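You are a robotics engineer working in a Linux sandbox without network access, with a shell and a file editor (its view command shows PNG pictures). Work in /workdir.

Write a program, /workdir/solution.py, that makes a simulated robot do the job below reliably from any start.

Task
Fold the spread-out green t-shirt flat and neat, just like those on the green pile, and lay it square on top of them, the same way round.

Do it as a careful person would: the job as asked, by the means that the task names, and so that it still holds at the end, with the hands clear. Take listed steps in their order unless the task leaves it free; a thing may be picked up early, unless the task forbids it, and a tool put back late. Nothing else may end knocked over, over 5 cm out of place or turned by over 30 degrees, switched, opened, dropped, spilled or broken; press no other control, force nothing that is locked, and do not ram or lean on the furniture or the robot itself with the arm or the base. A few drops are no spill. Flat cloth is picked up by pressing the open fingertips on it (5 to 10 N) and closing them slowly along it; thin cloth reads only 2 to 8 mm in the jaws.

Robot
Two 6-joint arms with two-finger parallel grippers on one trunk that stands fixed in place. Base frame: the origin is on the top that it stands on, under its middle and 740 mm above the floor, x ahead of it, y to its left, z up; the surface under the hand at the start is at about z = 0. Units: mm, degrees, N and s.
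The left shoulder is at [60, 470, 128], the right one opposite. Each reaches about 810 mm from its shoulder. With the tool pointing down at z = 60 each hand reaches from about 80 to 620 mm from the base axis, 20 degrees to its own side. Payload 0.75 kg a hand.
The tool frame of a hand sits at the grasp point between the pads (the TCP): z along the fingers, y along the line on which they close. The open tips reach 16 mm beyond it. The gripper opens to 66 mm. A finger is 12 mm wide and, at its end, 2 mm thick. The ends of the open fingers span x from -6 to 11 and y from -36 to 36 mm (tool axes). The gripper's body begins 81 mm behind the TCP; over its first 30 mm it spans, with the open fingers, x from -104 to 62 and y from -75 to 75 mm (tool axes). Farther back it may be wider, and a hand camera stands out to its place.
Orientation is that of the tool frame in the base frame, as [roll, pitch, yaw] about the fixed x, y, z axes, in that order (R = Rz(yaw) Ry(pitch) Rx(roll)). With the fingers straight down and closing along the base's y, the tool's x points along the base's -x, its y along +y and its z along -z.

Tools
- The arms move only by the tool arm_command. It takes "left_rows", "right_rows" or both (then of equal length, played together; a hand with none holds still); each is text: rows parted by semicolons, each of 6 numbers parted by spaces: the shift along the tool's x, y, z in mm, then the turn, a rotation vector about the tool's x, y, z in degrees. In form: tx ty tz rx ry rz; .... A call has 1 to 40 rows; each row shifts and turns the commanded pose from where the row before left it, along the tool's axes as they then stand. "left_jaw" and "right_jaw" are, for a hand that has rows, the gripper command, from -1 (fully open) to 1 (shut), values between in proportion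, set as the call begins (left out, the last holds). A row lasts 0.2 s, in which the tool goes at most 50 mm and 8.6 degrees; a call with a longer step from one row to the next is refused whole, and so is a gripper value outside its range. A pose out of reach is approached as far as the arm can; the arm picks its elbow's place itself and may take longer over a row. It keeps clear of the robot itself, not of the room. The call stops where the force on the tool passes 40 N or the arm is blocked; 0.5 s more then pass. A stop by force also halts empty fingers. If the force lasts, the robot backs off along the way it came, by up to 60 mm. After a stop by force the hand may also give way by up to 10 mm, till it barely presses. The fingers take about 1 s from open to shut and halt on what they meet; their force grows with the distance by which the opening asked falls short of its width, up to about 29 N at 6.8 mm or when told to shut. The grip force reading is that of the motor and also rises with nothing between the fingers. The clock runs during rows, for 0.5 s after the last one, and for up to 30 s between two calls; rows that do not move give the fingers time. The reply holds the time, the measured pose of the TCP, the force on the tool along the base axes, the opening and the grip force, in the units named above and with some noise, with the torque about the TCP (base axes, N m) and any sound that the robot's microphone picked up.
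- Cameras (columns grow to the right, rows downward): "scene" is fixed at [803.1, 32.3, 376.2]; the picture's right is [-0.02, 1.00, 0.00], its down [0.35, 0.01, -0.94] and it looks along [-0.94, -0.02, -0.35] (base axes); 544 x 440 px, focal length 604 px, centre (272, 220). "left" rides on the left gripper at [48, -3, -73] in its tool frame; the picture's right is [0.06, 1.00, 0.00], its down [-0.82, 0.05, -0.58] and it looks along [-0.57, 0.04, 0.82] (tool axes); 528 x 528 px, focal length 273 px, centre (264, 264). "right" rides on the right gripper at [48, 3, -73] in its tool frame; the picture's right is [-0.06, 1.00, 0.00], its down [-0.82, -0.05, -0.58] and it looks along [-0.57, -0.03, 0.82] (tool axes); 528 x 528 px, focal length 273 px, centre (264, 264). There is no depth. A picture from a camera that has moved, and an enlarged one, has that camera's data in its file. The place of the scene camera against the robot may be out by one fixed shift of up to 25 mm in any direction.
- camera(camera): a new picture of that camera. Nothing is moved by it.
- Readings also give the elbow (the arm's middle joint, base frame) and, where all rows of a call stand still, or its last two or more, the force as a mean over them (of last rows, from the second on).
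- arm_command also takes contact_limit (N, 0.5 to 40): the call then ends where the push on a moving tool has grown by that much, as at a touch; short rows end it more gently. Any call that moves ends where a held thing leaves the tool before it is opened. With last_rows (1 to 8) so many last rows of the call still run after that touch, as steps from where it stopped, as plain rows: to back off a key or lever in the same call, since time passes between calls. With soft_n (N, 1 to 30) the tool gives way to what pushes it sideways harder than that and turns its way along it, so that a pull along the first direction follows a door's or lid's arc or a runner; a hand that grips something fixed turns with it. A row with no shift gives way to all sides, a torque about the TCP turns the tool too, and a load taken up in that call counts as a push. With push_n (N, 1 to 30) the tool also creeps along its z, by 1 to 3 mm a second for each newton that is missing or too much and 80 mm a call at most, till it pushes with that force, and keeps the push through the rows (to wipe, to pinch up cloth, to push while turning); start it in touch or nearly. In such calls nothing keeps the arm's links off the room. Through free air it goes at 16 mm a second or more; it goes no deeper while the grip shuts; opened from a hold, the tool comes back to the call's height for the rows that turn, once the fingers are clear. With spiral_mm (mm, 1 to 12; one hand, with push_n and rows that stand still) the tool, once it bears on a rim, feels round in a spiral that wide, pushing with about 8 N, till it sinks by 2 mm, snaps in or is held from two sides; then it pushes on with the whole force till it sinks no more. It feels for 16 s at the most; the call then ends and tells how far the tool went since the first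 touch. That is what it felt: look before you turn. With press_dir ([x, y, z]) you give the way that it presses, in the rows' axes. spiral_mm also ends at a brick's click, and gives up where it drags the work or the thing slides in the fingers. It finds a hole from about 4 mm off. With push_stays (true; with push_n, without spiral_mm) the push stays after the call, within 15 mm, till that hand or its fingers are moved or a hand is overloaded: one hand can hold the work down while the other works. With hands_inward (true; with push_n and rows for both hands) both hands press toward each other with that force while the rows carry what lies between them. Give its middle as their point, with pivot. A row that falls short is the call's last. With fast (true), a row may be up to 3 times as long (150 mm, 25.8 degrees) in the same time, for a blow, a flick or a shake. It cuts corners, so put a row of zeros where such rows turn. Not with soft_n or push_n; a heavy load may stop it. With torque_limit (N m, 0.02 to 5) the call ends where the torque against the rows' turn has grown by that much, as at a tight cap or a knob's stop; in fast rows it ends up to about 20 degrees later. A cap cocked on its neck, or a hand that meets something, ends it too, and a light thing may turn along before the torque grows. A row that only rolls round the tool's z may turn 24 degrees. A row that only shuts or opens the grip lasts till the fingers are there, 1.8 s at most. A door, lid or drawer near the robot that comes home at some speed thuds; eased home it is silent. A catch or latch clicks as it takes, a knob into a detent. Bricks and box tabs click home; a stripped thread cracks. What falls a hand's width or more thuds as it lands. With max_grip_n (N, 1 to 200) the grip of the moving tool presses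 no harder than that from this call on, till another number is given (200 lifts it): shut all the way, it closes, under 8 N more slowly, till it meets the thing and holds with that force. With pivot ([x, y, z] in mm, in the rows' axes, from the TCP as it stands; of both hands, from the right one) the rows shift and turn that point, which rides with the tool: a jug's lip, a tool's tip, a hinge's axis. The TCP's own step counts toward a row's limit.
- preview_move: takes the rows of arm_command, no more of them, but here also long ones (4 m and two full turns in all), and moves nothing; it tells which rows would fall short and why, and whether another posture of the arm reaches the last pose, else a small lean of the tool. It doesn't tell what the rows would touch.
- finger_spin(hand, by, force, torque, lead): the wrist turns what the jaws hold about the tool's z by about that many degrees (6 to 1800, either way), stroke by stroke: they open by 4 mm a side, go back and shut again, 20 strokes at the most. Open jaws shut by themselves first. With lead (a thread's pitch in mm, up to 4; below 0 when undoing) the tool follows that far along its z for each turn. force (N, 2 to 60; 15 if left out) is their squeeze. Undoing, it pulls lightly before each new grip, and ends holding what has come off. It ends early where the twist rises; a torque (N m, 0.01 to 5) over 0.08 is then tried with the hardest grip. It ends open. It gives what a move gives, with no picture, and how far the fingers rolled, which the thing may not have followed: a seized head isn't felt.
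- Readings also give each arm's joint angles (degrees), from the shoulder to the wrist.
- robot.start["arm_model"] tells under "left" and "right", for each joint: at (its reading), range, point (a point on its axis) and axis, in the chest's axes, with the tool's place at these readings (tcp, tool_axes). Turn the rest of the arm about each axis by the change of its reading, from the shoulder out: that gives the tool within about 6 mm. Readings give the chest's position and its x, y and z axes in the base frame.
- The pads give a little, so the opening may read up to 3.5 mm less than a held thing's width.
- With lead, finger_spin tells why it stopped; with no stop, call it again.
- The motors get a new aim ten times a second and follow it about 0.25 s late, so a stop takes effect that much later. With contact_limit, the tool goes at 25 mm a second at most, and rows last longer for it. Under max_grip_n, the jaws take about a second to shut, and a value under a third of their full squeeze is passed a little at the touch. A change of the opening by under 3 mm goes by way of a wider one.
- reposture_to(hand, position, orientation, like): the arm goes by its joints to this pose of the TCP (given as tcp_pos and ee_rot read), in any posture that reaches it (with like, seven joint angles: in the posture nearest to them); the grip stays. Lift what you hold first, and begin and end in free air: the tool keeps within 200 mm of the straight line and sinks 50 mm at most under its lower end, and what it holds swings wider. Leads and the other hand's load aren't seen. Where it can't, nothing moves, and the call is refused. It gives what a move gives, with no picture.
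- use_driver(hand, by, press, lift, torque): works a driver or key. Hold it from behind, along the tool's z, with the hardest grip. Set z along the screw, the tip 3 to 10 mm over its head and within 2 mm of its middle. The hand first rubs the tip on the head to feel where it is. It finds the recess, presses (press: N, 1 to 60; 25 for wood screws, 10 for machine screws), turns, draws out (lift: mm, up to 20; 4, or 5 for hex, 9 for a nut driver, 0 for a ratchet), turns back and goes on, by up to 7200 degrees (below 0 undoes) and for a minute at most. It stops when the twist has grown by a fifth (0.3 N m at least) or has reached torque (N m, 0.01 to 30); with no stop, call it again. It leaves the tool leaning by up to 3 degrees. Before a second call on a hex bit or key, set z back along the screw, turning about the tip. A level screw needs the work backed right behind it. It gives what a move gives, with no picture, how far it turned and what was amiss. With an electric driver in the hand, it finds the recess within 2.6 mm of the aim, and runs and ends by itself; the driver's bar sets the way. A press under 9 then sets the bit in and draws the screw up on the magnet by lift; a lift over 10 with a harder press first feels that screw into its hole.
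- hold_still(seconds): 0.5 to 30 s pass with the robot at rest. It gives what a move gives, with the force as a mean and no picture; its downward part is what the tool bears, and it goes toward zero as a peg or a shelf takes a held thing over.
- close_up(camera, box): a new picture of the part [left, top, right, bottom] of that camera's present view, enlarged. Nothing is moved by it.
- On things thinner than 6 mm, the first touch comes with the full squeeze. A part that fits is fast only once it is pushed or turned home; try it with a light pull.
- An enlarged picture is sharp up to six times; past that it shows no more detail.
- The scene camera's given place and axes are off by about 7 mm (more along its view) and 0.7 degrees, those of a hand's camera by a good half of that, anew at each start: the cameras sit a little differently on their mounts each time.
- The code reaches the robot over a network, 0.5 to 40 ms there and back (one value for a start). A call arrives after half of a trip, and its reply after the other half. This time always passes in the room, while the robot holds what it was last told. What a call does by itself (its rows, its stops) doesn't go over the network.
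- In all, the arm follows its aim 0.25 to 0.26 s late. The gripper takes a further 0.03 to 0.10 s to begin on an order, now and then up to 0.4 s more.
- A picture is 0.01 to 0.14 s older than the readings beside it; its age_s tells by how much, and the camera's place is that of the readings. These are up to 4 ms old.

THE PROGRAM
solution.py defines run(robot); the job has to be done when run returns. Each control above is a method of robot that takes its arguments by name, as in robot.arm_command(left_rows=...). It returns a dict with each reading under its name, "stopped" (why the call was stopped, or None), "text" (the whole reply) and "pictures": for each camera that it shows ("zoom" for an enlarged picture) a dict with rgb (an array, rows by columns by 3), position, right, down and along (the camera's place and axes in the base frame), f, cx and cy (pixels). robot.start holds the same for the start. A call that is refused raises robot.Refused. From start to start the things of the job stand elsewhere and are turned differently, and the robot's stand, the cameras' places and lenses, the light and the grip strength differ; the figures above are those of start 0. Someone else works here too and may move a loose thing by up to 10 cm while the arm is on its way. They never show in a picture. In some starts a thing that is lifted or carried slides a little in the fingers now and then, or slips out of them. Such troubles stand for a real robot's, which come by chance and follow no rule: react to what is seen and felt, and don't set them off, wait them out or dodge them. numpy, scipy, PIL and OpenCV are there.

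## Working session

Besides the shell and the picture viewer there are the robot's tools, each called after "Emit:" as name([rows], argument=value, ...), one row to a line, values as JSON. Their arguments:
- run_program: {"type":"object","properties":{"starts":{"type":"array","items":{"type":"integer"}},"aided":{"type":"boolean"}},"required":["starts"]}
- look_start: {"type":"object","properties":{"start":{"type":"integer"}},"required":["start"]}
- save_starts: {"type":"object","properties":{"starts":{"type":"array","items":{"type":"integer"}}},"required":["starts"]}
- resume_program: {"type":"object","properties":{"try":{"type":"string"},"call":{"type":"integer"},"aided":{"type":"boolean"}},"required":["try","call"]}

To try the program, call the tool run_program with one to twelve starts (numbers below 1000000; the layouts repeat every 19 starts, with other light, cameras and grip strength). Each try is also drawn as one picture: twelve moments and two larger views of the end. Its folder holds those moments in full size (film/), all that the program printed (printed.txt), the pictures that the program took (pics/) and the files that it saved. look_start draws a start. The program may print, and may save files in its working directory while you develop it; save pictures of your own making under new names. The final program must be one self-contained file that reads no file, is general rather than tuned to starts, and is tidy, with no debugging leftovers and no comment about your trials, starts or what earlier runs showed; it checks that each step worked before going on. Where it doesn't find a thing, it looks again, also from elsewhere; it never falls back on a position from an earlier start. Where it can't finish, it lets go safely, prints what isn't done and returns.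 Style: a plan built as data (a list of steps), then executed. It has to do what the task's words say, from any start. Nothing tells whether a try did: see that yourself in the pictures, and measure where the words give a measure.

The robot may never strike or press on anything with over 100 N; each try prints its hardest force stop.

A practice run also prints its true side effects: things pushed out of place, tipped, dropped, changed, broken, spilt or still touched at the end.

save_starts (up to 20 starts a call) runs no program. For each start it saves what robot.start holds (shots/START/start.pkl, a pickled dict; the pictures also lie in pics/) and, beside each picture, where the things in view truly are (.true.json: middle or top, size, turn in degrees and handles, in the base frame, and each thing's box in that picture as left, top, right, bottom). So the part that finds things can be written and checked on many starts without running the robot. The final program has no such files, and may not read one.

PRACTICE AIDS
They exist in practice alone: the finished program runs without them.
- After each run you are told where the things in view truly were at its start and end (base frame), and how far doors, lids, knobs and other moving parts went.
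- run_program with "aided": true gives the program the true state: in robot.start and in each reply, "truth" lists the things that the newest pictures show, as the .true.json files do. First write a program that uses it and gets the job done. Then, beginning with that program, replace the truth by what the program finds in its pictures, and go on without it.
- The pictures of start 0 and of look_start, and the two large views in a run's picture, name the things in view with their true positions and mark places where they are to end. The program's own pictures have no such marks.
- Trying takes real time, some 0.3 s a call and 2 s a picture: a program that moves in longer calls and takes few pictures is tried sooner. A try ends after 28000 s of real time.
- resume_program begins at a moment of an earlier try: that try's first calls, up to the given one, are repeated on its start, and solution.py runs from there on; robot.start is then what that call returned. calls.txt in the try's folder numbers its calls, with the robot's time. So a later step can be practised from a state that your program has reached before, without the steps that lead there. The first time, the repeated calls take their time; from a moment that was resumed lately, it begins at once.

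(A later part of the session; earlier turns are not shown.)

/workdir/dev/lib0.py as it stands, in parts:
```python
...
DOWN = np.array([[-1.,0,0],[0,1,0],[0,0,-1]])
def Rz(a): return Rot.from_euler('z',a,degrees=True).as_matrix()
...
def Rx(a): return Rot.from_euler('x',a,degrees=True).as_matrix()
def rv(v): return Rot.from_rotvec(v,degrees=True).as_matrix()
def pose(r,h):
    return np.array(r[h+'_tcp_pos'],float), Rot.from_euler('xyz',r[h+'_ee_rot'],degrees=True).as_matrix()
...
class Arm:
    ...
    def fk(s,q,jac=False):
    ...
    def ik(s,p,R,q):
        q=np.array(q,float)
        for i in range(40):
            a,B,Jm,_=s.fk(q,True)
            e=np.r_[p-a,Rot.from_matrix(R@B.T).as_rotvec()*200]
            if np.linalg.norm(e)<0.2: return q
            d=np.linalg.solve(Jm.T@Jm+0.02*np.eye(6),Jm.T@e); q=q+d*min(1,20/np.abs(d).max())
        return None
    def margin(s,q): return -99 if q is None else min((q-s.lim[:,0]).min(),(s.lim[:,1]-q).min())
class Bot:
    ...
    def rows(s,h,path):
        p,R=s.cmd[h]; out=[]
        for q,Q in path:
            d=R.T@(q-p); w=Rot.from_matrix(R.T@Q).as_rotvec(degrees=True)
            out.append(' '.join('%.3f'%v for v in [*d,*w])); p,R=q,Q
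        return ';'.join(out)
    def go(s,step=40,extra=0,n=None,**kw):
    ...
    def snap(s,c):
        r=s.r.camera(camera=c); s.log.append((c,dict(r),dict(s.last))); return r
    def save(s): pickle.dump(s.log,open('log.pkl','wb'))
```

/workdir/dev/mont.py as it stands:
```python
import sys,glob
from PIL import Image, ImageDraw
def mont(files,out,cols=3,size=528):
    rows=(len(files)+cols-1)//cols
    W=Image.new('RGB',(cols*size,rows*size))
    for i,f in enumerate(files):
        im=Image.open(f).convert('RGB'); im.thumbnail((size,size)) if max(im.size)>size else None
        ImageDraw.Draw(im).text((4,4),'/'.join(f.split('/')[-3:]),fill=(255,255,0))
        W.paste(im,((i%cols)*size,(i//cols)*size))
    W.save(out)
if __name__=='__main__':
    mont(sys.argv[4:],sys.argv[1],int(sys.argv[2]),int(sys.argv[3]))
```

View /workdir/pics/m.png

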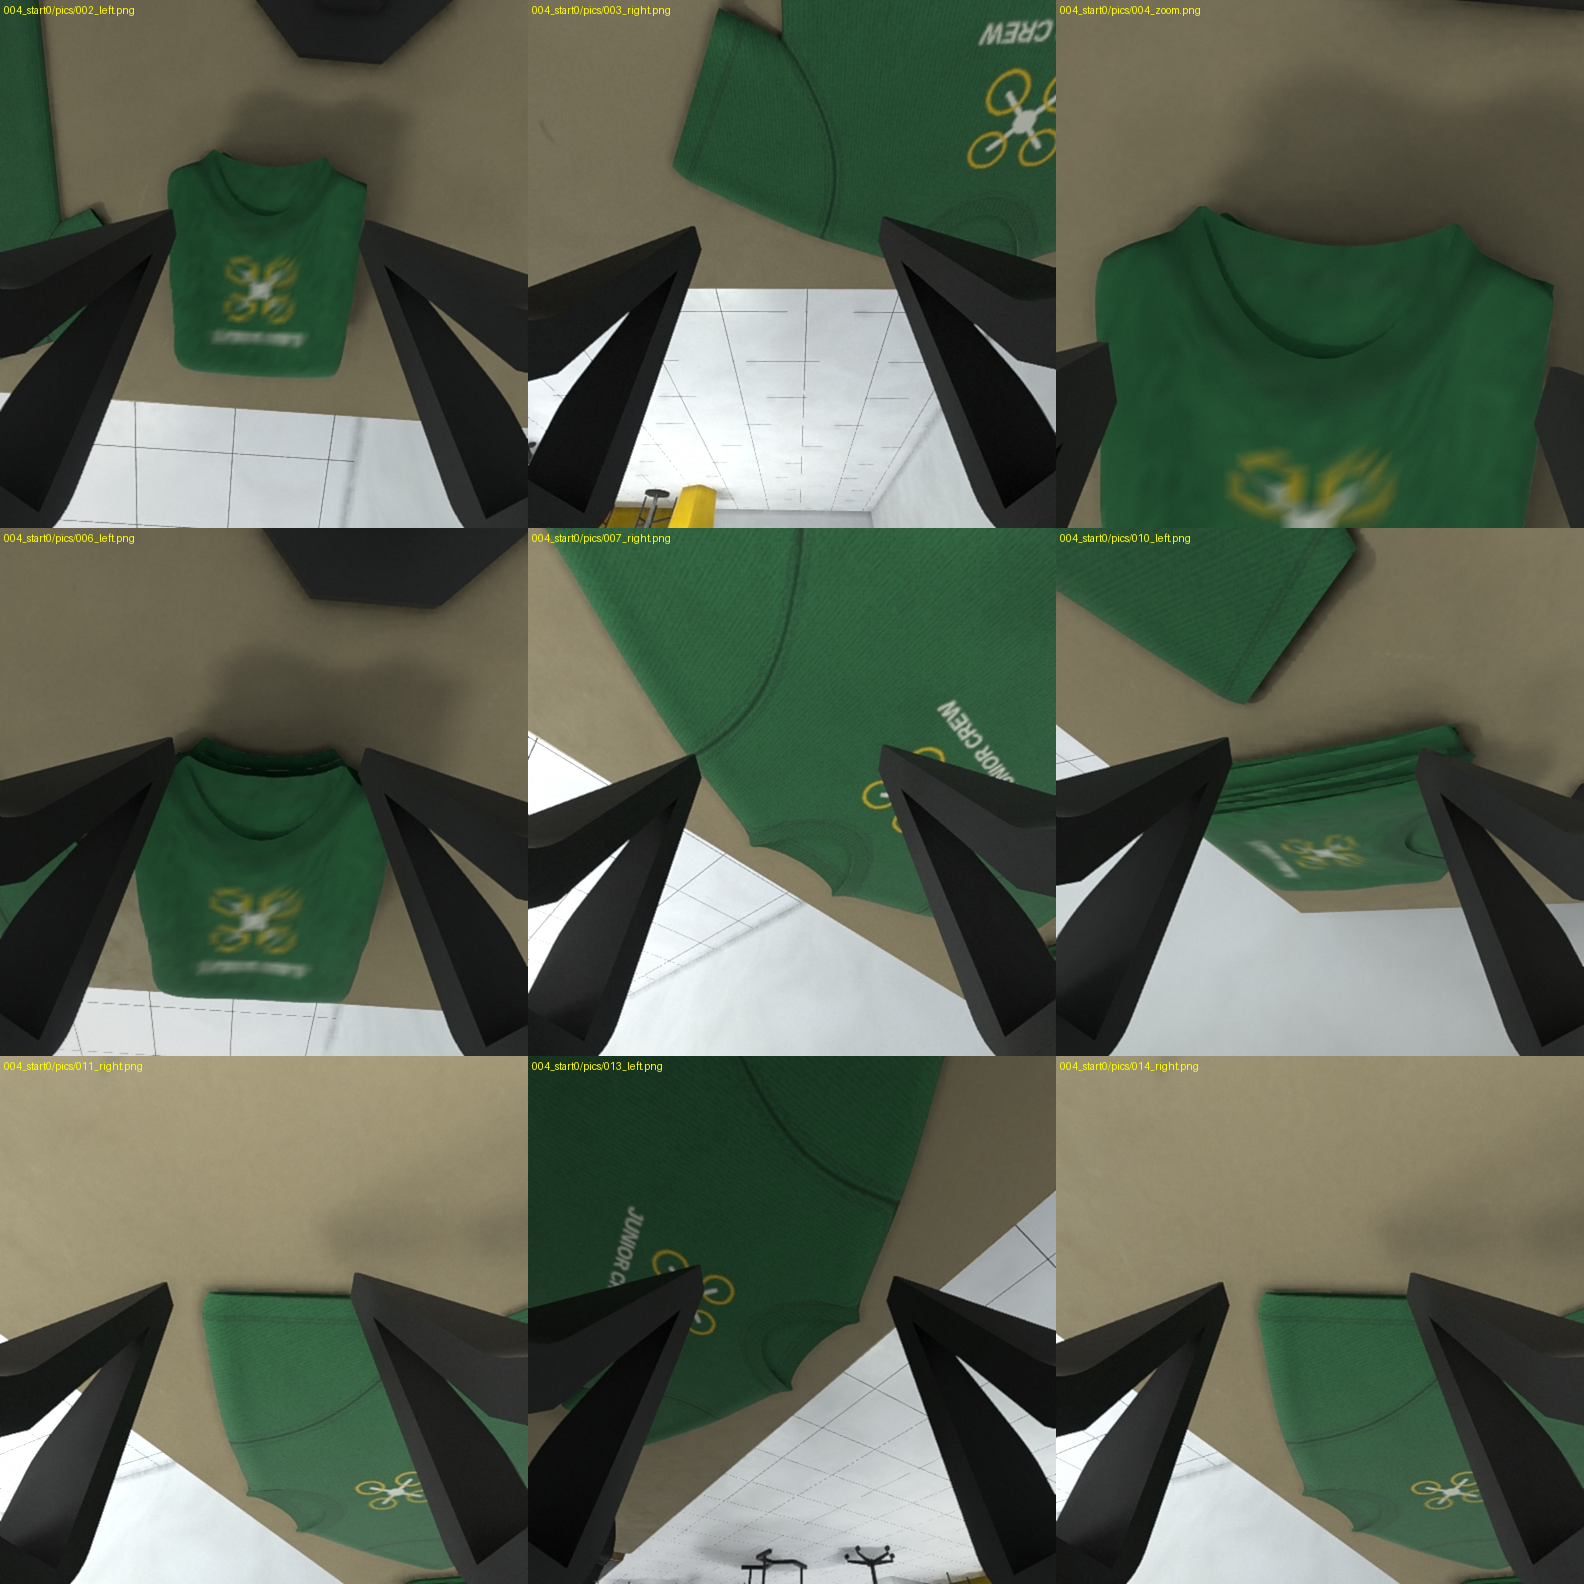

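```bash
cd /workdir; cat >> dev/lib0.py <<'EOF'
def truth_frame(r):
    sh=[t for t in r['truth'] if t['name']=='green t-shirt'][0]
    c=np.array(sh['own_corners'])[:,:2]; hem=(c[0]+c[1])/2; u=np.array(sh['neck'][:2])-hem; u/=np.linalg.norm(u); v=np.array([-u[1],u[0]])
    return (lambda a,b,z=0: np.r_[hem+a*u+b*v,z]), np.degrees(np.arctan2(u[1],u[0]))
def resync(b,hs):
    for h in hs: b.cmd[h]=pose(b.last,h)
def pinch(b,hs,force=7,jaw=-0.3):
    b.go(**{h:b.cmd[h] for h in hs},n=10,push_n=force)
    for j in np.linspace(jaw,1,4)[1:]:
        b.go(**{h:b.cmd[h] for h in hs},n=3,push_n=force,**{h+'_jaw':j for h in hs})
    resync(b,hs)
EOF
cat dev/lib0.py > solution.py; cat >> solution.py <<'EOF'
def run(robot):
    b=Bot(robot)
    P,a=truth_frame(robot.start)
    RL=Rz(a-90)@DOWN; RR=Rz(a+90)@DOWN
    b.go(left=(P(230,95,100),RL),right=(P(230,-200,120),RR),left_jaw=-0.3)
    b.go(left=(P(230,95,30),RL))
    b.snap('left')
    pinch(b,['left'])
    b.snap('left'); b.snap('right')
    b.go(left=(P(230,95,80),RL),step=15)
    b.snap('left'); b.snap('right'); b.snap('scene')
    b.go(left=(P(230,95,200),RL),step=15)
    b.snap('left'); b.snap('right'); b.snap('scene')
    b.go(left=(P(230,95,280),RL),step=15)
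    b.snap('right'); b.snap('scene')
    b.go(left=(P(230,220,30),RL),step=15)
    b.go(left=(P(230,220,30),RL),left_jaw=-0.3,n=3)
    b.go(left=(P(230,220,150),RL),step=15)
    b.snap('right'); b.snap('scene')
    b.save()
EOF
```

```text
(no output)
```

Emit:
run_program(starts=[4], aided=true)

```text
start 4: the program ran to its end; ended at 31 s after 25 calls; force stops 0; side effects: none; picture: runs/005_start4/film.png
truly, at the start (base frame, mm): green t-shirt middle [320.0, 83.0, 2.0], its own corners (two of the hem, then the upper outer ends) [[71.0, 221.0, 2.0], [110.0, -110.0, 2.0], [464.0, -154.0, 3.0], [404.0, 347.0, 3.0]], the middle of its top edge [522.0, 107.0, 2.0], 100% lying open; folded green t-shirt middle [374.0, 509.0, 52.0], turned 90.0 degrees; folded green t-shirt middle [368.0, 515.0, 31.0], turned 91.0 degrees; folded green t-shirt middle [365.0, 511.0, 10.0], turned 89.0 degrees
truly, at the end (base frame, mm): green t-shirt middle [303.0, 169.0, 14.0], its own corners (two of the hem, then the upper outer ends) [[235.0, 210.0, 4.0], [159.0, 93.0, 5.0], [395.0, -1.0, 14.0], [295.0, 225.0, 3.0]], the middle of its top edge [396.0, 198.0, 12.0], 47% lying open; folded green t-shirt middle [374.0, 509.0, 52.0], turned 90.0 degrees; folded green t-shirt middle [368.0, 515.0, 31.0], turned 91.0 degrees; folded green t-shirt middle [365.0, 511.0, 10.0], turned 89.0 degrees
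t 3.1 real 1.7 stopped None []
   left cmd [307.6 177.1 100. ] is [308.6, 179.6, 101.1] [179.3, -0.4, 97.2] F [-2.1, 2.2, 0.8] w 43.0 0.1
   right cmd [ 342.6 -115.8  120. ] is [340.9, -113.0, 114.2] [179.4, -0.6, -83.1] F [7.7, 8.9, 0.7] w 66.0 0.1
t 4.1 real 0.5 stopped None []
   left cmd [307.6 177.1  30. ] is [311.0, 176.0, 32.5] [179.1, -0.2, 96.9] F [0.6, -0.8, 3.5] w 43.0 0.0
t 7.2 real 12.1 stopped None []
   left cmd [307.6 177.1  30. ] is [311.9, 175.2, 20.2] [178.9, 0.2, 96.8] F [0.3, -1.0, 6.6] w 42.8 0.0
t 8.9 real 8.2 stopped None []
   left cmd [307.6 177.1  30. ] is [313.3, 175.1, 20.1] [178.9, 0.4, 96.8] F [1.9, -0.5, 10.0] w 28.6 0.0
t 11.0 real 8.8 stopped None []
   left cmd [307.6 177.1  30. ] is [311.4, 173.5, 19.7] [179.0, 0.6, 96.6] F [0.4, -2.4, 10.3] w 12.0 2.1
t 16.9 real 21.3 stopped None []
   left cmd [307.6 177.1  30. ] is [311.3, 173.7, 19.6] [178.9, 0.4, 96.5] F [0.5, -2.0, 10.1] w 3.0 4.7
t 18.5 real 5.6 stopped None []
   left cmd [307.6 177.1  80. ] is [304.9, 183.0, 66.2] [-178.8, -1.9, 96.8] F [0.6, -1.0, -4.7] w 2.6 4.7
t 20.7 real 7.5 stopped None []
   left cmd [307.6 177.1 200. ] is [309.2, 179.4, 184.2] [-178.8, -2.0, 96.9] F [-0.2, -1.5, -3.9] w 2.6 3.9
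t 22.4 real 6.3 stopped None []
   left cmd [307.6 177.1 280. ] is [310.1, 179.2, 273.4] [-179.4, -1.1, 97.1] F [-5.0, 5.8, -5.3] w 2.4 3.6
t 26.8 real 27.1 stopped None []
   left cmd [292.8 301.2  30. ] is [291.7, 302.1, 28.8] [-179.7, -0.3, 96.9] F [0.1, -0.4, 4.3] w 2.4 4.0
t 28.5 real 20.8 stopped None []
   left cmd [292.8 301.2  30. ] is [291.3, 302.9, 27.5] [-179.9, -0.4, 96.9] F [1.6, -1.5, 2.1] w 42.4 0.0
t 30.7 real 18.1 stopped None []
   left cmd [292.8 301.2 150. ] is [290.7, 304.7, 138.9] [-178.8, -1.5, 96.9] F [1.0, -1.4, -4.9] w 42.4 0.2
```

```bash
cd /workdir; python3 dev/mont.py pics/m.png 4 440 $(ls runs/005_start4/pics/*.png | tail -n +4 | grep -v xx | tail -12)
```

```text
(no output)
```

View /workdir/pics/m.png

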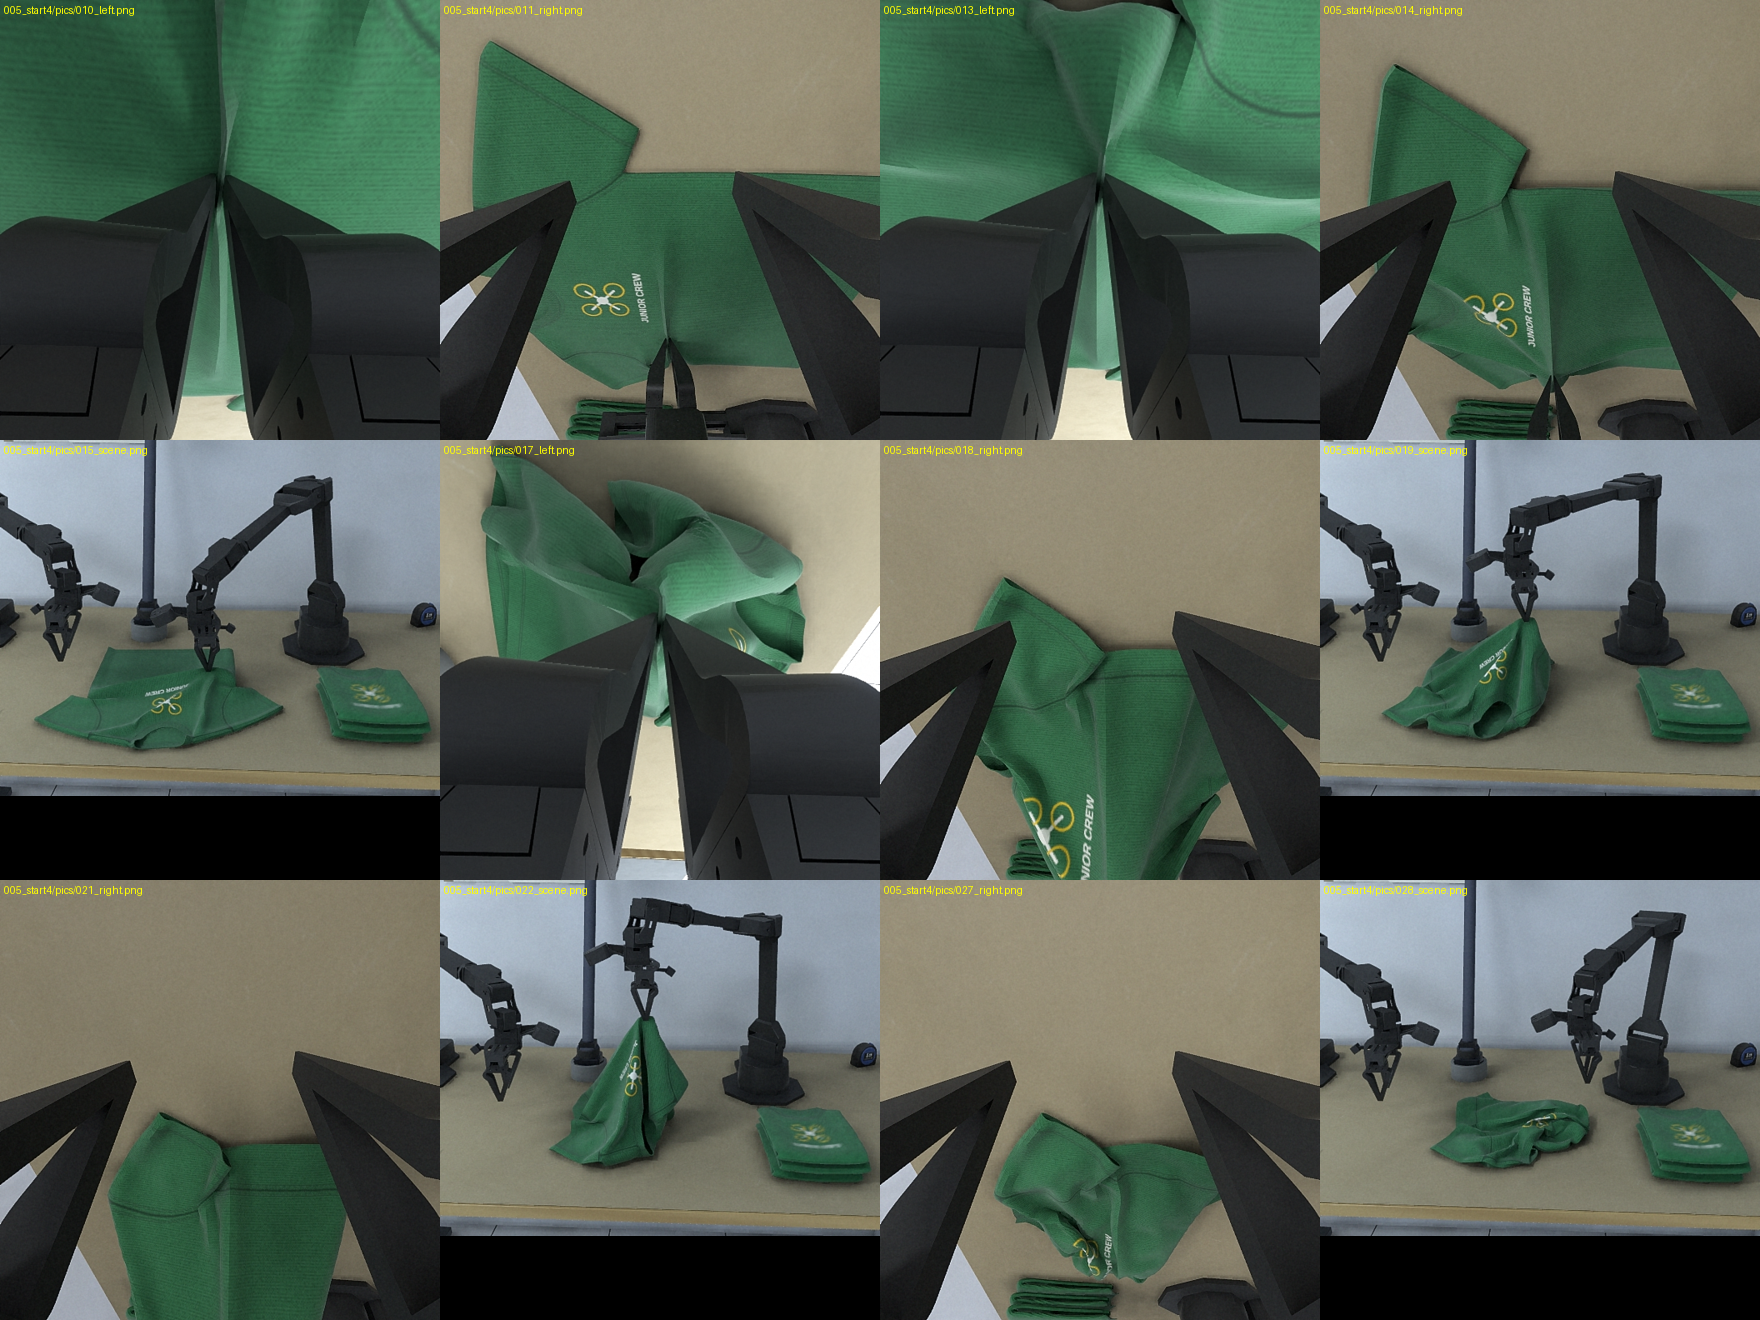

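```bash
cd /workdir; which gcc g++ cc clang; python3 -c "import numba" ; cat >> dev/lib0.py <<'EOF'
def jq(r,h): return np.array(r[h+'_joint angles'])[J]
def gojoint(b,arms,tg,**kw):
    qs={h:arms[h].ik(*b.cmd[h],jq(b.last,h)) for h in tg}
    for N in range(2,41):
        paths={h:[arms[h].fk(qs[h]+(tg[h]-qs[h])*t) for t in np.arange(0,N+1)/N] for h in tg}
        if all(np.linalg.norm(a[0]-c[0])<45 and Rot.from_matrix(a[1].T@c[1]).magnitude()*57.3<8 for p in paths.values() for a,c in zip(p,p[1:])): break
    for h in tg:
        kw[h+'_rows']=b.rows(h,paths[h][1:]+[paths[h][-1]]); b.cmd[h]=paths[h][-1]
    b.last=r=b.r.arm_command(**kw)
    if r['stopped'] or 'out of reach' in r['text']: print(r['text']); resync(b,tg)
EOF
cat dev/lib0.py > solution.py; cat >> solution.py <<'EOF'
def run(robot):
    t0=time.time(); print('wall',t0)
    b=Bot(robot); arms={h:Arm(robot.start,h) for h in ('left','right')}
    P,a=truth_frame(robot.start)
    rng=np.random.default_rng(int(a*100)%1000)
    for h,o,sg in (('left','right',1),('right','left',-1)):
        A=arms[h]
        gojoint(b,arms,{o:arms[o].ik(np.array([300,-sg*450,250]),DOWN,arms[o].q0)})
        qs=[]
        while len(qs)<14:
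            c=np.array([rng.uniform(80,480),sg*rng.uniform(-50,300),rng.uniform(230,450)])
            aim=P(rng.uniform(150,330),rng.uniform(-80,80))
            al=(aim-c)/np.linalg.norm(aim-c)
            x=np.cross(al,rng.normal(size=3)); x/=np.linalg.norm(x); y=np.cross(al,x)
            C=np.c_[x,y,al]@Rx(-15)
            T=np.array([[0,1,0],[-.82,0,-.573],[-.573,0,.82]]).T
            R=Rot.from_matrix(C@T.T).as_matrix(); p=c-R@[48,0,-73]
            if R[2,2]>-0.7 or p[0]<150: continue
            q=A.ik(p,R,A.q0)
            if A.margin(q)>6 and q[4]>25 and abs(q[3])<80: qs.append(q)
        qs.sort(key=lambda q:q[5])
        for q in qs:
            gojoint(b,arms,{h:q}); b.snap(h)
    b.log.append(('start',dict(robot.start),None)); b.save()
    print('wall',time.time())
EOF
```

```text
which: no gcc in (/usr/local/sbin:/usr/local/bin:/usr/sbin:/usr/bin:/sbin:/bin)
which: no g++ in (/usr/local/sbin:/usr/local/bin:/usr/sbin:/usr/bin:/sbin:/bin)
which: no cc in (/usr/local/sbin:/usr/local/bin:/usr/sbin:/usr/bin:/sbin:/bin)
which: no clang in (/usr/local/sbin:/usr/local/bin:/usr/sbin:/usr/bin:/sbin:/bin)
Traceback (most recent call last):
  File "<string>", line 1, in <module>
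    import numba
ModuleNotFoundError: No module named 'numba'
```

Emit:
run_program(starts=[0,1,2,5], aided=true)

```text
start 0: the program ran to its end; ended at 70 s after 58 calls; force stops 0; side effects: none; picture: runs/006_start0/film.png
truly, at the start (base frame, mm): green t-shirt middle [319.0, 12.0, 2.0], its own corners (two of the hem, then the upper outer ends) [[81.0, 170.0, 2.0], [94.0, -163.0, 2.0], [443.0, -235.0, 3.0], [424.0, 269.0, 3.0]], the middle of its top edge [522.0, 20.0, 2.0], 100% lying open; folded green t-shirt middle [374.0, 409.0, 52.0], turned 90.0 degrees; folded green t-shirt middle [368.0, 415.0, 31.0], turned 91.0 degrees; folded green t-shirt middle [365.0, 411.0, 10.0], turned 89.0 degrees
truly, at the end (base frame, mm): green t-shirt middle [319.0, 12.0, 2.0], its own corners (two of the hem, then the upper outer ends) [[81.0, 170.0, 2.0], [94.0, -163.0, 2.0], [443.0, -235.0, 3.0], [424.0, 269.0, 3.0]], the middle of its top edge [522.0, 20.0, 2.0], 100% lying open; folded green t-shirt middle [374.0, 409.0, 52.0], turned 90.0 degrees; folded green t-shirt middle [368.0, 415.0, 31.0], turned 91.0 degrees; folded green t-shirt middle [365.0, 411.0, 10.0], turned 89.0 degrees
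wall 1798040278.5171134
wall 1798040366.6412814

start 1: the program ran to its end; ended at 69 s after 58 calls; force stops 0; side effects: none; picture: runs/006_start1/film.png
truly, at the start (base frame, mm): green t-shirt middle [282.0, 20.0, 2.0], its own corners (two of the hem, then the upper outer ends) [[21.0, 135.0, 2.0], [90.0, -190.0, 2.0], [446.0, -203.0, 3.0], [342.0, 291.0, 3.0]], the middle of its top edge [481.0, 62.0, 2.0], 100% lying open; folded green t-shirt middle [374.0, 459.0, 52.0], turned 90.0 degrees; folded green t-shirt middle [368.0, 465.0, 31.0], turned 91.0 degrees; folded green t-shirt middle [365.0, 461.0, 10.0], turned 89.0 degrees
truly, at the end (base frame, mm): green t-shirt middle [282.0, 20.0, 2.0], its own corners (two of the hem, then the upper outer ends) [[21.0, 135.0, 2.0], [90.0, -190.0, 2.0], [446.0, -203.0, 3.0], [342.0, 291.0, 3.0]], the middle of its top edge [481.0, 62.0, 2.0], 100% lying open; folded green t-shirt middle [374.0, 459.0, 52.0], turned 90.0 degrees; folded green t-shirt middle [368.0, 465.0, 31.0], turned 91.0 degrees; folded green t-shirt middle [365.0, 461.0, 10.0], turned 89.0 degrees
wall 1798040279.0543854
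wall 1798040367.7491307

start 2: the program ran to its end; ended at 67 s after 58 calls; force stops 0; side effects: none; picture: runs/006_start2/film.png
truly, at the start (base frame, mm): green t-shirt middle [284.0, -69.0, 2.0], its own corners (two of the hem, then the upper outer ends) [[53.0, 99.0, 2.0], [52.0, -234.0, 2.0], [397.0, -322.0, 3.0], [400.0, 183.0, 3.0]], the middle of its top edge [487.0, -70.0, 2.0], 100% lying open; folded green t-shirt middle [324.0, 359.0, 52.0], turned 90.0 degrees; folded green t-shirt middle [318.0, 365.0, 31.0], turned 91.0 degrees; folded green t-shirt middle [315.0, 361.0, 10.0], turned 89.0 degrees
truly, at the end (base frame, mm): green t-shirt middle [284.0, -69.0, 2.0], its own corners (two of the hem, then the upper outer ends) [[53.0, 99.0, 2.0], [52.0, -234.0, 2.0], [397.0, -322.0, 3.0], [400.0, 183.0, 3.0]], the middle of its top edge [487.0, -70.0, 2.0], 100% lying open; folded green t-shirt middle [324.0, 359.0, 52.0], turned 90.0 degrees; folded green t-shirt middle [318.0, 365.0, 31.0], turned 91.0 degrees; folded green t-shirt middle [315.0, 361.0, 10.0], turned 89.0 degrees
wall 1798040276.5652204
wall 1798040356.57944

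start 5: the program ran to its end; ended at 79 s after 58 calls; force stops 0; side effects: none; picture: runs/006_start5/film.png
truly, at the start (base frame, mm): green t-shirt middle [316.0, -49.0, 2.0], its own corners (two of the hem, then the upper outer ends) [[90.0, 124.0, 2.0], [79.0, -208.0, 2.0], [423.0, -305.0, 3.0], [439.0, 199.0, 3.0]], the middle of its top edge [519.0, -56.0, 2.0], 100% lying open; folded green t-shirt middle [374.0, 359.0, 52.0], turned 90.0 degrees; folded green t-shirt middle [368.0, 365.0, 31.0], turned 91.0 degrees; folded green t-shirt middle [365.0, 361.0, 10.0], turned 89.0 degrees
truly, at the end (base frame, mm): green t-shirt middle [316.0, -49.0, 2.0], its own corners (two of the hem, then the upper outer ends) [[90.0, 124.0, 2.0], [79.0, -208.0, 2.0], [423.0, -305.0, 3.0], [439.0, 199.0, 3.0]], the middle of its top edge [519.0, -56.0, 2.0], 100% lying open; folded green t-shirt middle [365.0, 361.0, 10.0], turned 89.0 degrees
wall 1798040276.5678124
wall 1798040370.8875773
```

```bash
cd /workdir; python3 dev/mont.py pics/m.png 7 264 $(ls runs/006_start0/pics/*.png | tail -n +4)
```

```text
(no output)
```

View /workdir/pics/m.png

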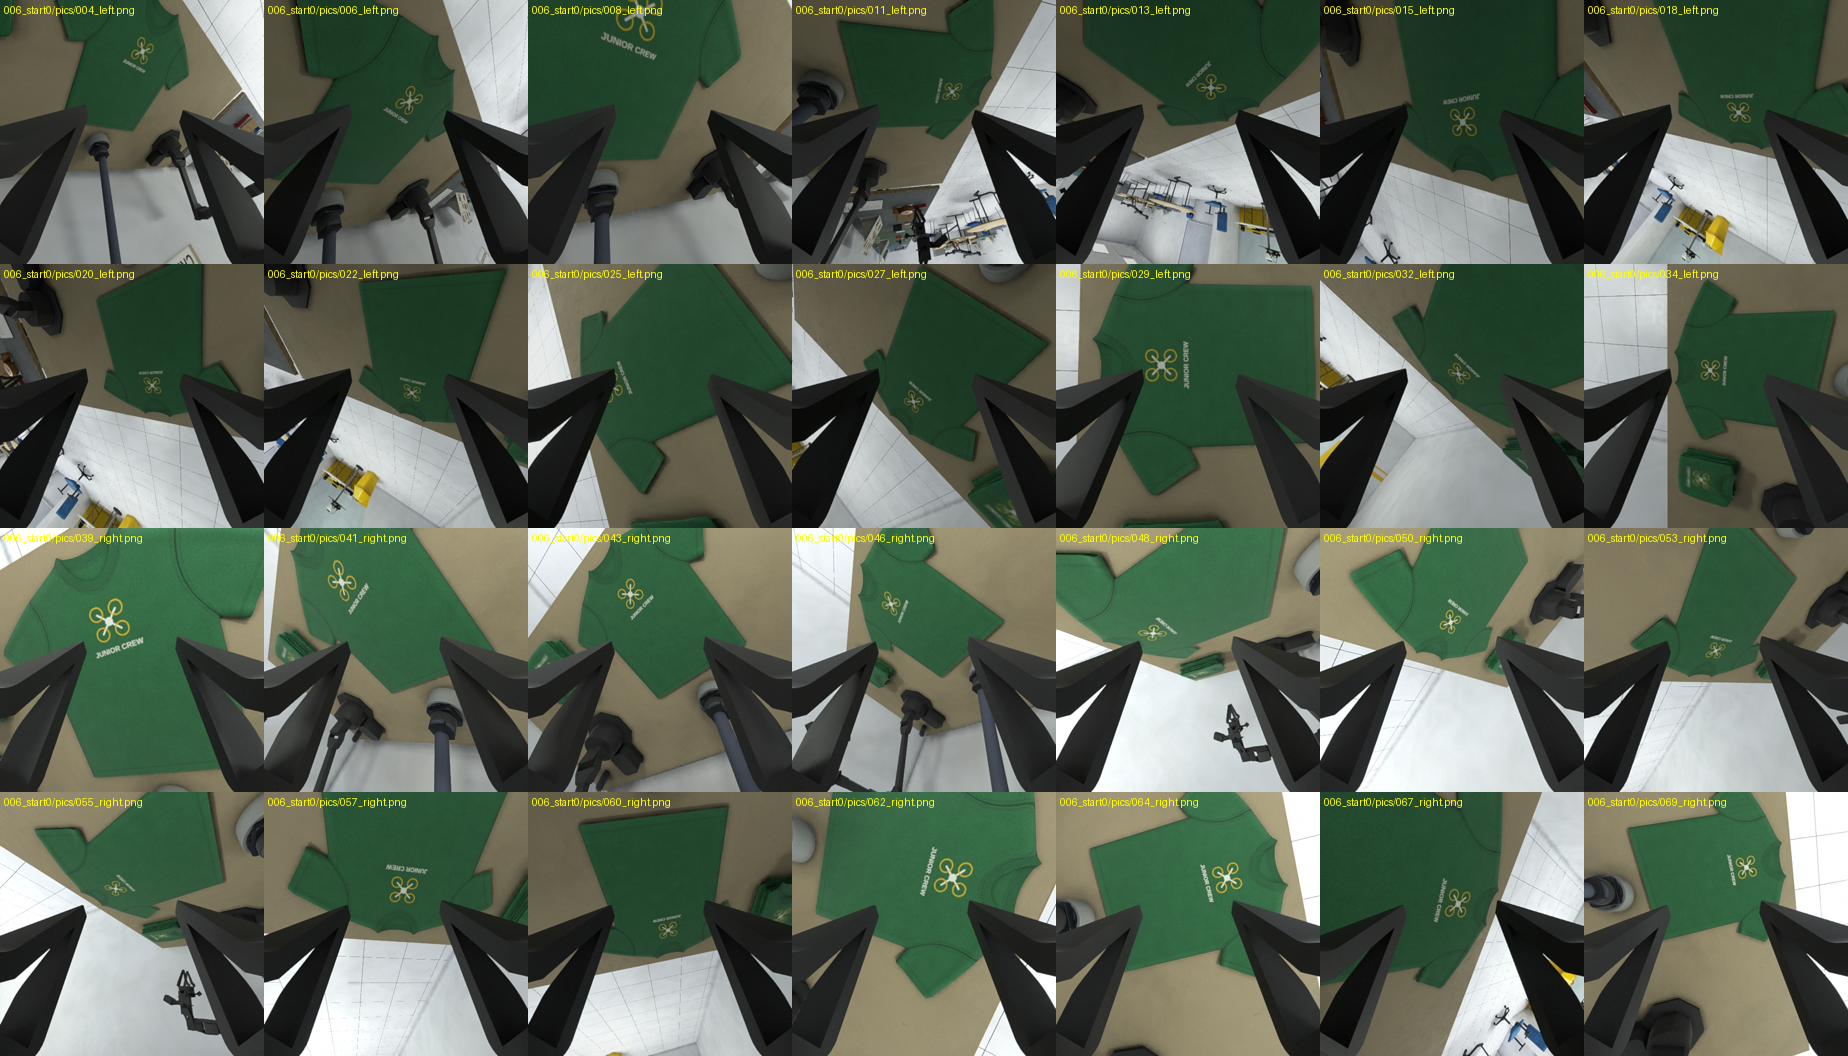

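```bash
cd /workdir; cat > dev/vis.py <<'EOF'
import numpy as np, cv2, pickle
from lib0 import *
def cam(p): return np.array(p['position'],float), Rot.from_matrix(np.c_[p['right'],p['down'],p['along']]).as_matrix()
def proj(pic,c,C,X):
    Y=(X-c)@C; return np.stack([pic['cx']+pic['f']*Y[...,0]/Y[...,2],pic['cy']+pic['f']*Y[...,1]/Y[...,2]],-1),Y[...,2]
def unproj(pic,c,C,uv,z=3):
    d=np.c_[(uv[:,0]-pic['cx'])/pic['f'],(uv[:,1]-pic['cy'])/pic['f'],np.ones(len(uv))]@C.T
    return c+d*((z-c[2])/d[:,2])[:,None]
def rect(pic,c,C,z=3,x0=-50,x1=620,y0=-380,y1=640,s=1.0):
    xs=np.arange(x1,x0,-s); ys=np.arange(y1,y0,-s)
    X=np.stack([*np.meshgrid(xs,ys,indexing='ij'),np.full((len(xs),len(ys)),z)],-1)
    uv,d=proj(pic,c,C,X); uv[d<10]=-10; uv=(uv-0.5).astype(np.float32)
    return cv2.remap(pic['rgb'],uv[...,0],uv[...,1],cv2.INTER_LINEAR)
def green(rgb):
    f=cv2.GaussianBlur(rgb.astype(np.float32),(0,0),0.8)
    return (f[...,1]-f[...,0])/(f[...,1]+f[...,0]+20)
EOF
cd dev; python3 - <<'EOF'
from vis import *
from PIL import Image
L=pickle.load(open('../runs/006_start0/log.pkl','rb'))
st=L[-1][1]; T=np.array(st['truth'][0]['own_corners'])
out=[]
for i in [0,8,11,13,17,20,25,27]:
    h,r,_=L[i]; pic=r['pictures'][h]
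    im=rect(pic,*cam(pic),y1=380)
    for t in T: cv2.circle(im,(int(380-t[1]),int(620-t[0])),5,(255,0,255),1)
    out.append(cv2.resize(im,None,fx=.6,fy=.6,interpolation=cv2.INTER_AREA))
Image.fromarray(np.vstack([np.hstack(out[:4]),np.hstack(out[4:])])).save('../pics/m.png')
print(L[0][1].keys())
EOF
```

```text
dict_keys(['stopped', 'text', 'taken', 'truth', 'pictures'])
```

View /workdir/pics/m.png

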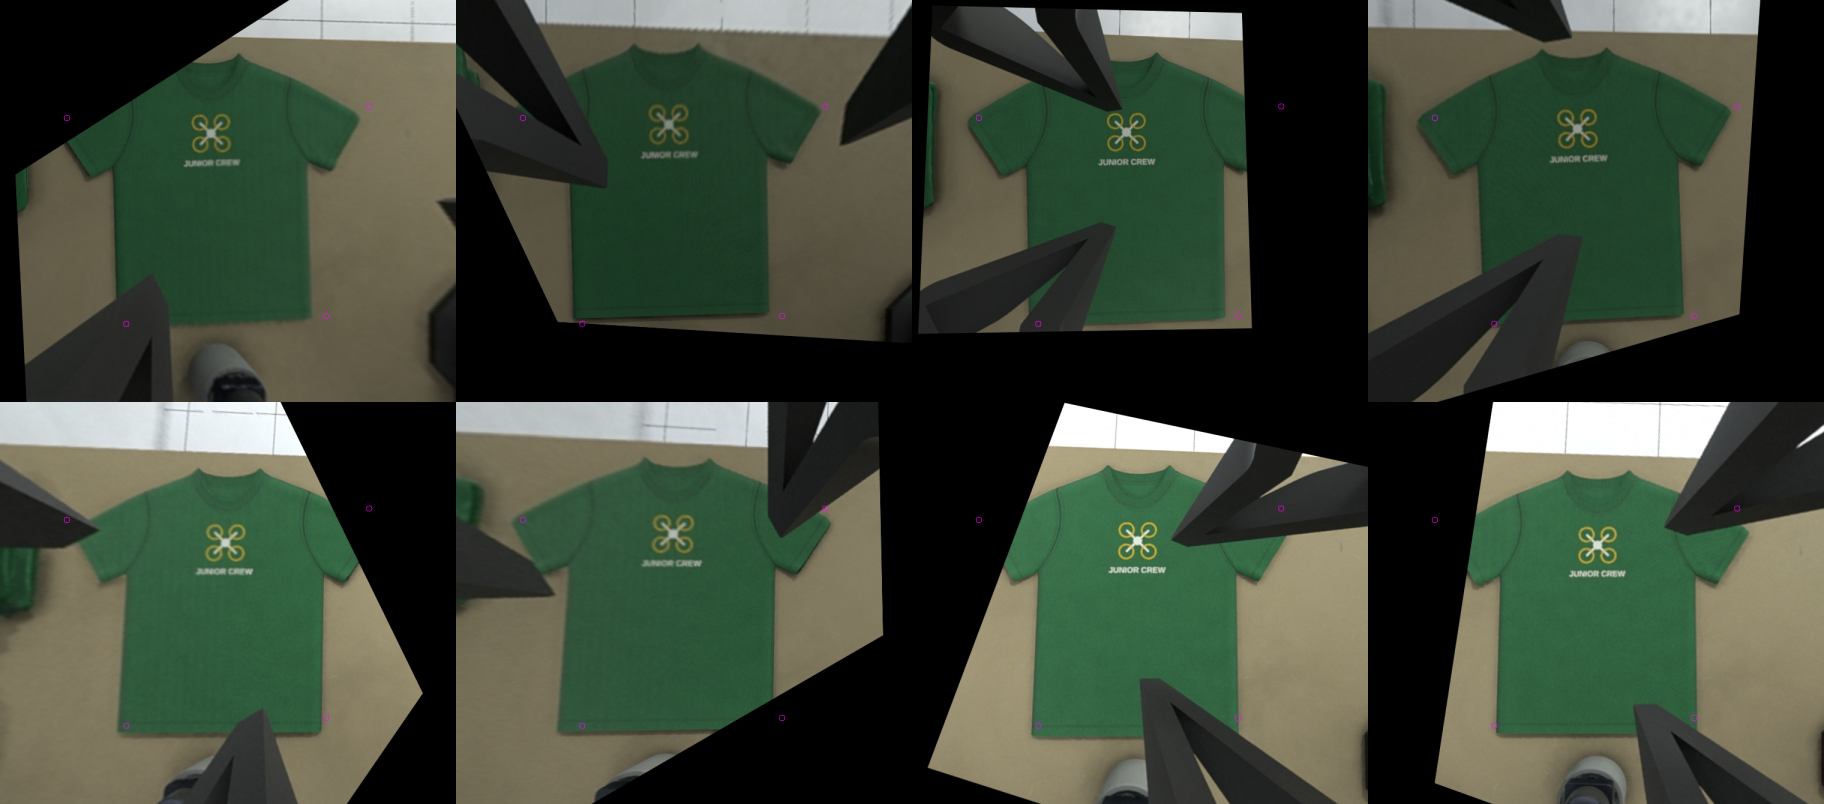

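```bash
cd /workdir/dev; cat > fit1.py <<'EOF'
from vis import *
from scipy.optimize import least_squares
def edge_pts(pic):
    rgb=pic['rgb']; g=green(rgb); f=cv2.GaussianBlur(rgb.astype(np.float32),(0,0),0.8)
    m=(g>0.10).astype(np.uint8)
    n,lab,st,_=cv2.connectedComponentsWithStats(m)
    tab=((f[...,0]-f[...,2])/(f[...,0]+f[...,2]+20)>0.05)&(g<0.03)
    dark=(~tab)&(m==0)
    dark=cv2.dilate(cv2.morphologyEx(dark.astype(np.uint8),cv2.MORPH_OPEN,np.ones((5,5))),np.ones((9,9)))
    P=[]
    for k in range(1,n):
        if st[k,4]<800: continue
        c=max(cv2.findContours((lab==k).astype(np.uint8),cv2.RETR_EXTERNAL,cv2.CHAIN_APPROX_NONE)[0],key=len)[:,0]
        c=c[(c.min(1)>3)&(c.max(1)<524)]
        P.append(c[dark[c[:,1],c[:,0]]==0])
    return np.vstack(P)[::3]+0.5
half=np.array([[0,0],[0,166.5],[262,166],[250,207],[346,252.5],[385,190],[415,135],[440,72],[452,54],[439,30],[435,0]],float)
def poly(half): return np.vstack([half,half[-2:0:-1]*[1,-1]])
def sd(P,poly):
    a=poly; b=np.roll(poly,-1,0); e=b-a
    t=np.clip(((P[:,None]-a)*e).sum(-1)/(e*e).sum(-1),0,1); d=P[:,None]-a-t[...,None]*e
    n=np.linalg.norm(d,axis=-1); k=n.argmin(1); i=np.arange(len(P))
    return n[i,k]*np.sign(e[k,0]*d[i,k,1]-e[k,1]*d[i,k,0])
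def fitview(pic,E,O,A,half,x0=None):
    c,C=cam(pic); pl=poly(half)
    def un(x,E): return ((unproj(pic,c+x[:3],rv(x[3:])@C,E)[:,:2]-O)@A)
    U=un(np.zeros(6),E); E=E[(np.abs(U[:,1])<300)&(U[:,0]>-80)&(U[:,0]<540)]
    x=np.zeros(6) if x0 is None else x0
    for fs in ((15,4,1) if x0 is None else (1,)):
        x=least_squares(lambda x:np.r_[sd(un(x,E),pl),x[:3]/10,x[3:]/4],x,loss='cauchy',f_scale=fs).x
    return x,un(x,E)
if __name__=='__main__':
    V=[]
    for s in (0,1,2,5):
        L=pickle.load(open(f'../runs/006_start{s}/log.pkl','rb')); st=L[-1][1]
        c=np.array(st['truth'][0]['own_corners'])[:,:2]; O=(c[0]+c[1])/2; v=(c[0]-c[1]+c[3]-c[2]); v/=np.linalg.norm(v); A=np.array([[v[1],v[0]],[-v[0],v[1]]])
        for h,r,last in L[:-1]:
            pic=r['pictures'][h]; E=edge_pts(pic); x,U=fitview(pic,E,O,A,half)
            V.append(dict(s=s,h=h,pic=pic,E=E,O=O,A=A,x=x,U=U,last=last,st=st))
    free=np.ones(half.shape,bool); free[[0,1,4]]=False; free[-1]=False
    for it in range(4):
        U=np.vstack([v['U'] for v in V])
        def mk(p): hh=half.copy(); hh[free]=p; return hh
        half=mk(least_squares(lambda p:np.r_[sd(U,poly(mk(p))),(p-half[free])],half[free],loss='cauchy',f_scale=1.5).x)
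        for v in V: v['x'],v['U']=fitview(v['pic'],v['E'],v['O'],v['A'],half,v['x'])
    print(half.round(1).tolist())
    for v in V:
        d=np.abs(sd(v['U'],poly(half))); v['res']=np.median(d)
        if v['s'] in(0,): print(v['s'],v['h'],np.round(jq(v['last'],v['h'])),v['x'].round(1),'res %.2f'%np.median(d),len(d))
    pickle.dump((V,half),open('views.pkl','wb'))
EOF
time python3 fit1.py
```

```text
[[0.0, 0.0], [0.0, 166.5], [262.0, 166.0], [250.0, 207.0], [346.0, 252.5], [385.0, 190.0], [415.0, 135.0], [440.0, 72.0], [452.0, 54.0], [439.0, 30.0], [435.0, 0.0]]
0 left [  29.   -2.   66.   20.  100. -117.] [ 7.8  4.6 -4.8 -2.1  0.3  0.7] res 0.91 212
0 left [  35.   -4.  103.   13.   56. -108.] [ 1.3  1.6 -2.9 -1.8 -0.5  1.3] res 1.02 260
0 left [  56.   16.   75.    7.   69. -106.] [  86.8 -315.3 -268.8   18.6   41.5  -50.6] res 0.45 246
0 left [ 65.  -8.  74.  -7. 102. -23.] [-7.4  1.7 -3.8 -1.8 -0.4  0.3] res 0.53 297
0 left [45. -4. 91. 16. 75. -9.] [-25.1 -22.1  10.6   1.   -1.7   3.2] res 0.76 206
0 left [31. 22. 75. 39. 90. 10.] [-0.5 -8.9  7.5  0.1 -0.   1.4] res 0.53 215
0 left [ 52.  -9. 100.  18.  65.  30.] [ -5.1 -10.3   5.7  -0.5  -0.    1.5] res 0.56 235
0 left [40. -9. 78. 28. 98. 31.] [ 2.3 -7.6  7.6 -0.8  0.6  0.7] res 0.51 262
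0 left [ 72. -18.  97.   4.  73.  68.] [-4.1 -8.2  6.1 -0.8  0.6  0.5] res 0.31 306
0 left [ 58. -22. 134.  35.  32.  83.] [ 2.6 -2.4  2.  -1.4  0.2  1.3] res 0.55 323
0 left [ 70. -15. 101.   7.  63.  95.] [-4.4 -1.7  0.9 -1.9  0.3  0.7] res 0.38 304
0 left [ 43.  11.  89.  30.  60. 119.] [ 4.5  2.  -0.1 -2.   0.   1.6] res 0.61 363
0 left [ 90.  13.  77. -32.  76. 128.] [-9.6 -5.4 -0.7 -1.2  0.2  0.1] res 0.80 173
0 left [ 66.  27.  28.  -7. 101. 152.] [ 3.8 -7.5  3.  -1.1  0.4 -0. ] res 0.65 313
0 right [ 63.  22.  78. -21.  69. -91.] [ 1.9  5.5  4.5 -0.1 -2.5  3.4] res 0.65 290
0 right [ 60. -11. 109.  -0.  60. -77.] [14.3  7.2 10.9 -1.1 -2.6  3.6] res 0.44 249
0 right [ 74.  23.  39. -19. 114. -75.] [ 4.5  7.3  8.9 -0.4 -2.   2.3] res 0.65 249
0 right [ 62. -20.  91.  -5.  88. -60.] [ 4.9 -1.1  5.6 -0.1 -3.1  2.1] res 0.58 224
0 right [ 42. -23. 125.  30.  54. -35.] [-1.6 -0.7 -3.5 -1.  -4.   2. ] res 0.68 282
0 right [ 21.  26.  46.  38. 113.  -7.] [-5.1  2.2 -6.1 -0.5 -2.9  0.8] res 1.06 256
0 right [ 31. -18. 102.  28.  88.   2.] [-1.7 -0.6 -1.2 -1.1 -3.2  1.9] res 0.55 255
0 right [ 76. -31. 112. -11.  73.  19.] [-2.3 -0.1 -1.   0.4 -3.4  2.5] res 0.86 305
0 right [ 52.  38.  27.   9. 113.  44.] [-7.1 -1.3 -3.7  0.9 -2.8  1.7] res 0.69 264
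0 right [74.  7. 68.  4. 95. 78.] [-8.3  1.5  0.6  1.1 -2.8  2.2] res 0.35 307
0 right [ 37.  45.  33.  36. 104. 119.] [-5.2  9.2 -1.9  0.3 -2.9  1. ] res 0.66 260
0 right [ 51.   3.  87.  21.  64. 149.] [ 1.3  7.5  3.8 -0.1 -3.2  2.2] res 0.50 308
0 right [ 77.  18.  81. -26.  60. 155.] [-12.    4.3   3.4   0.2  -3.1   4.5] res 1.03 216
0 right [ 65.  -4.  75.   1.  82. 163.] [-0.2 11.8  8.8 -0.3 -2.9  2.1] res 0.54 275
real	0m22.648s
user	0m24.291s
sys	0m1.349s
```

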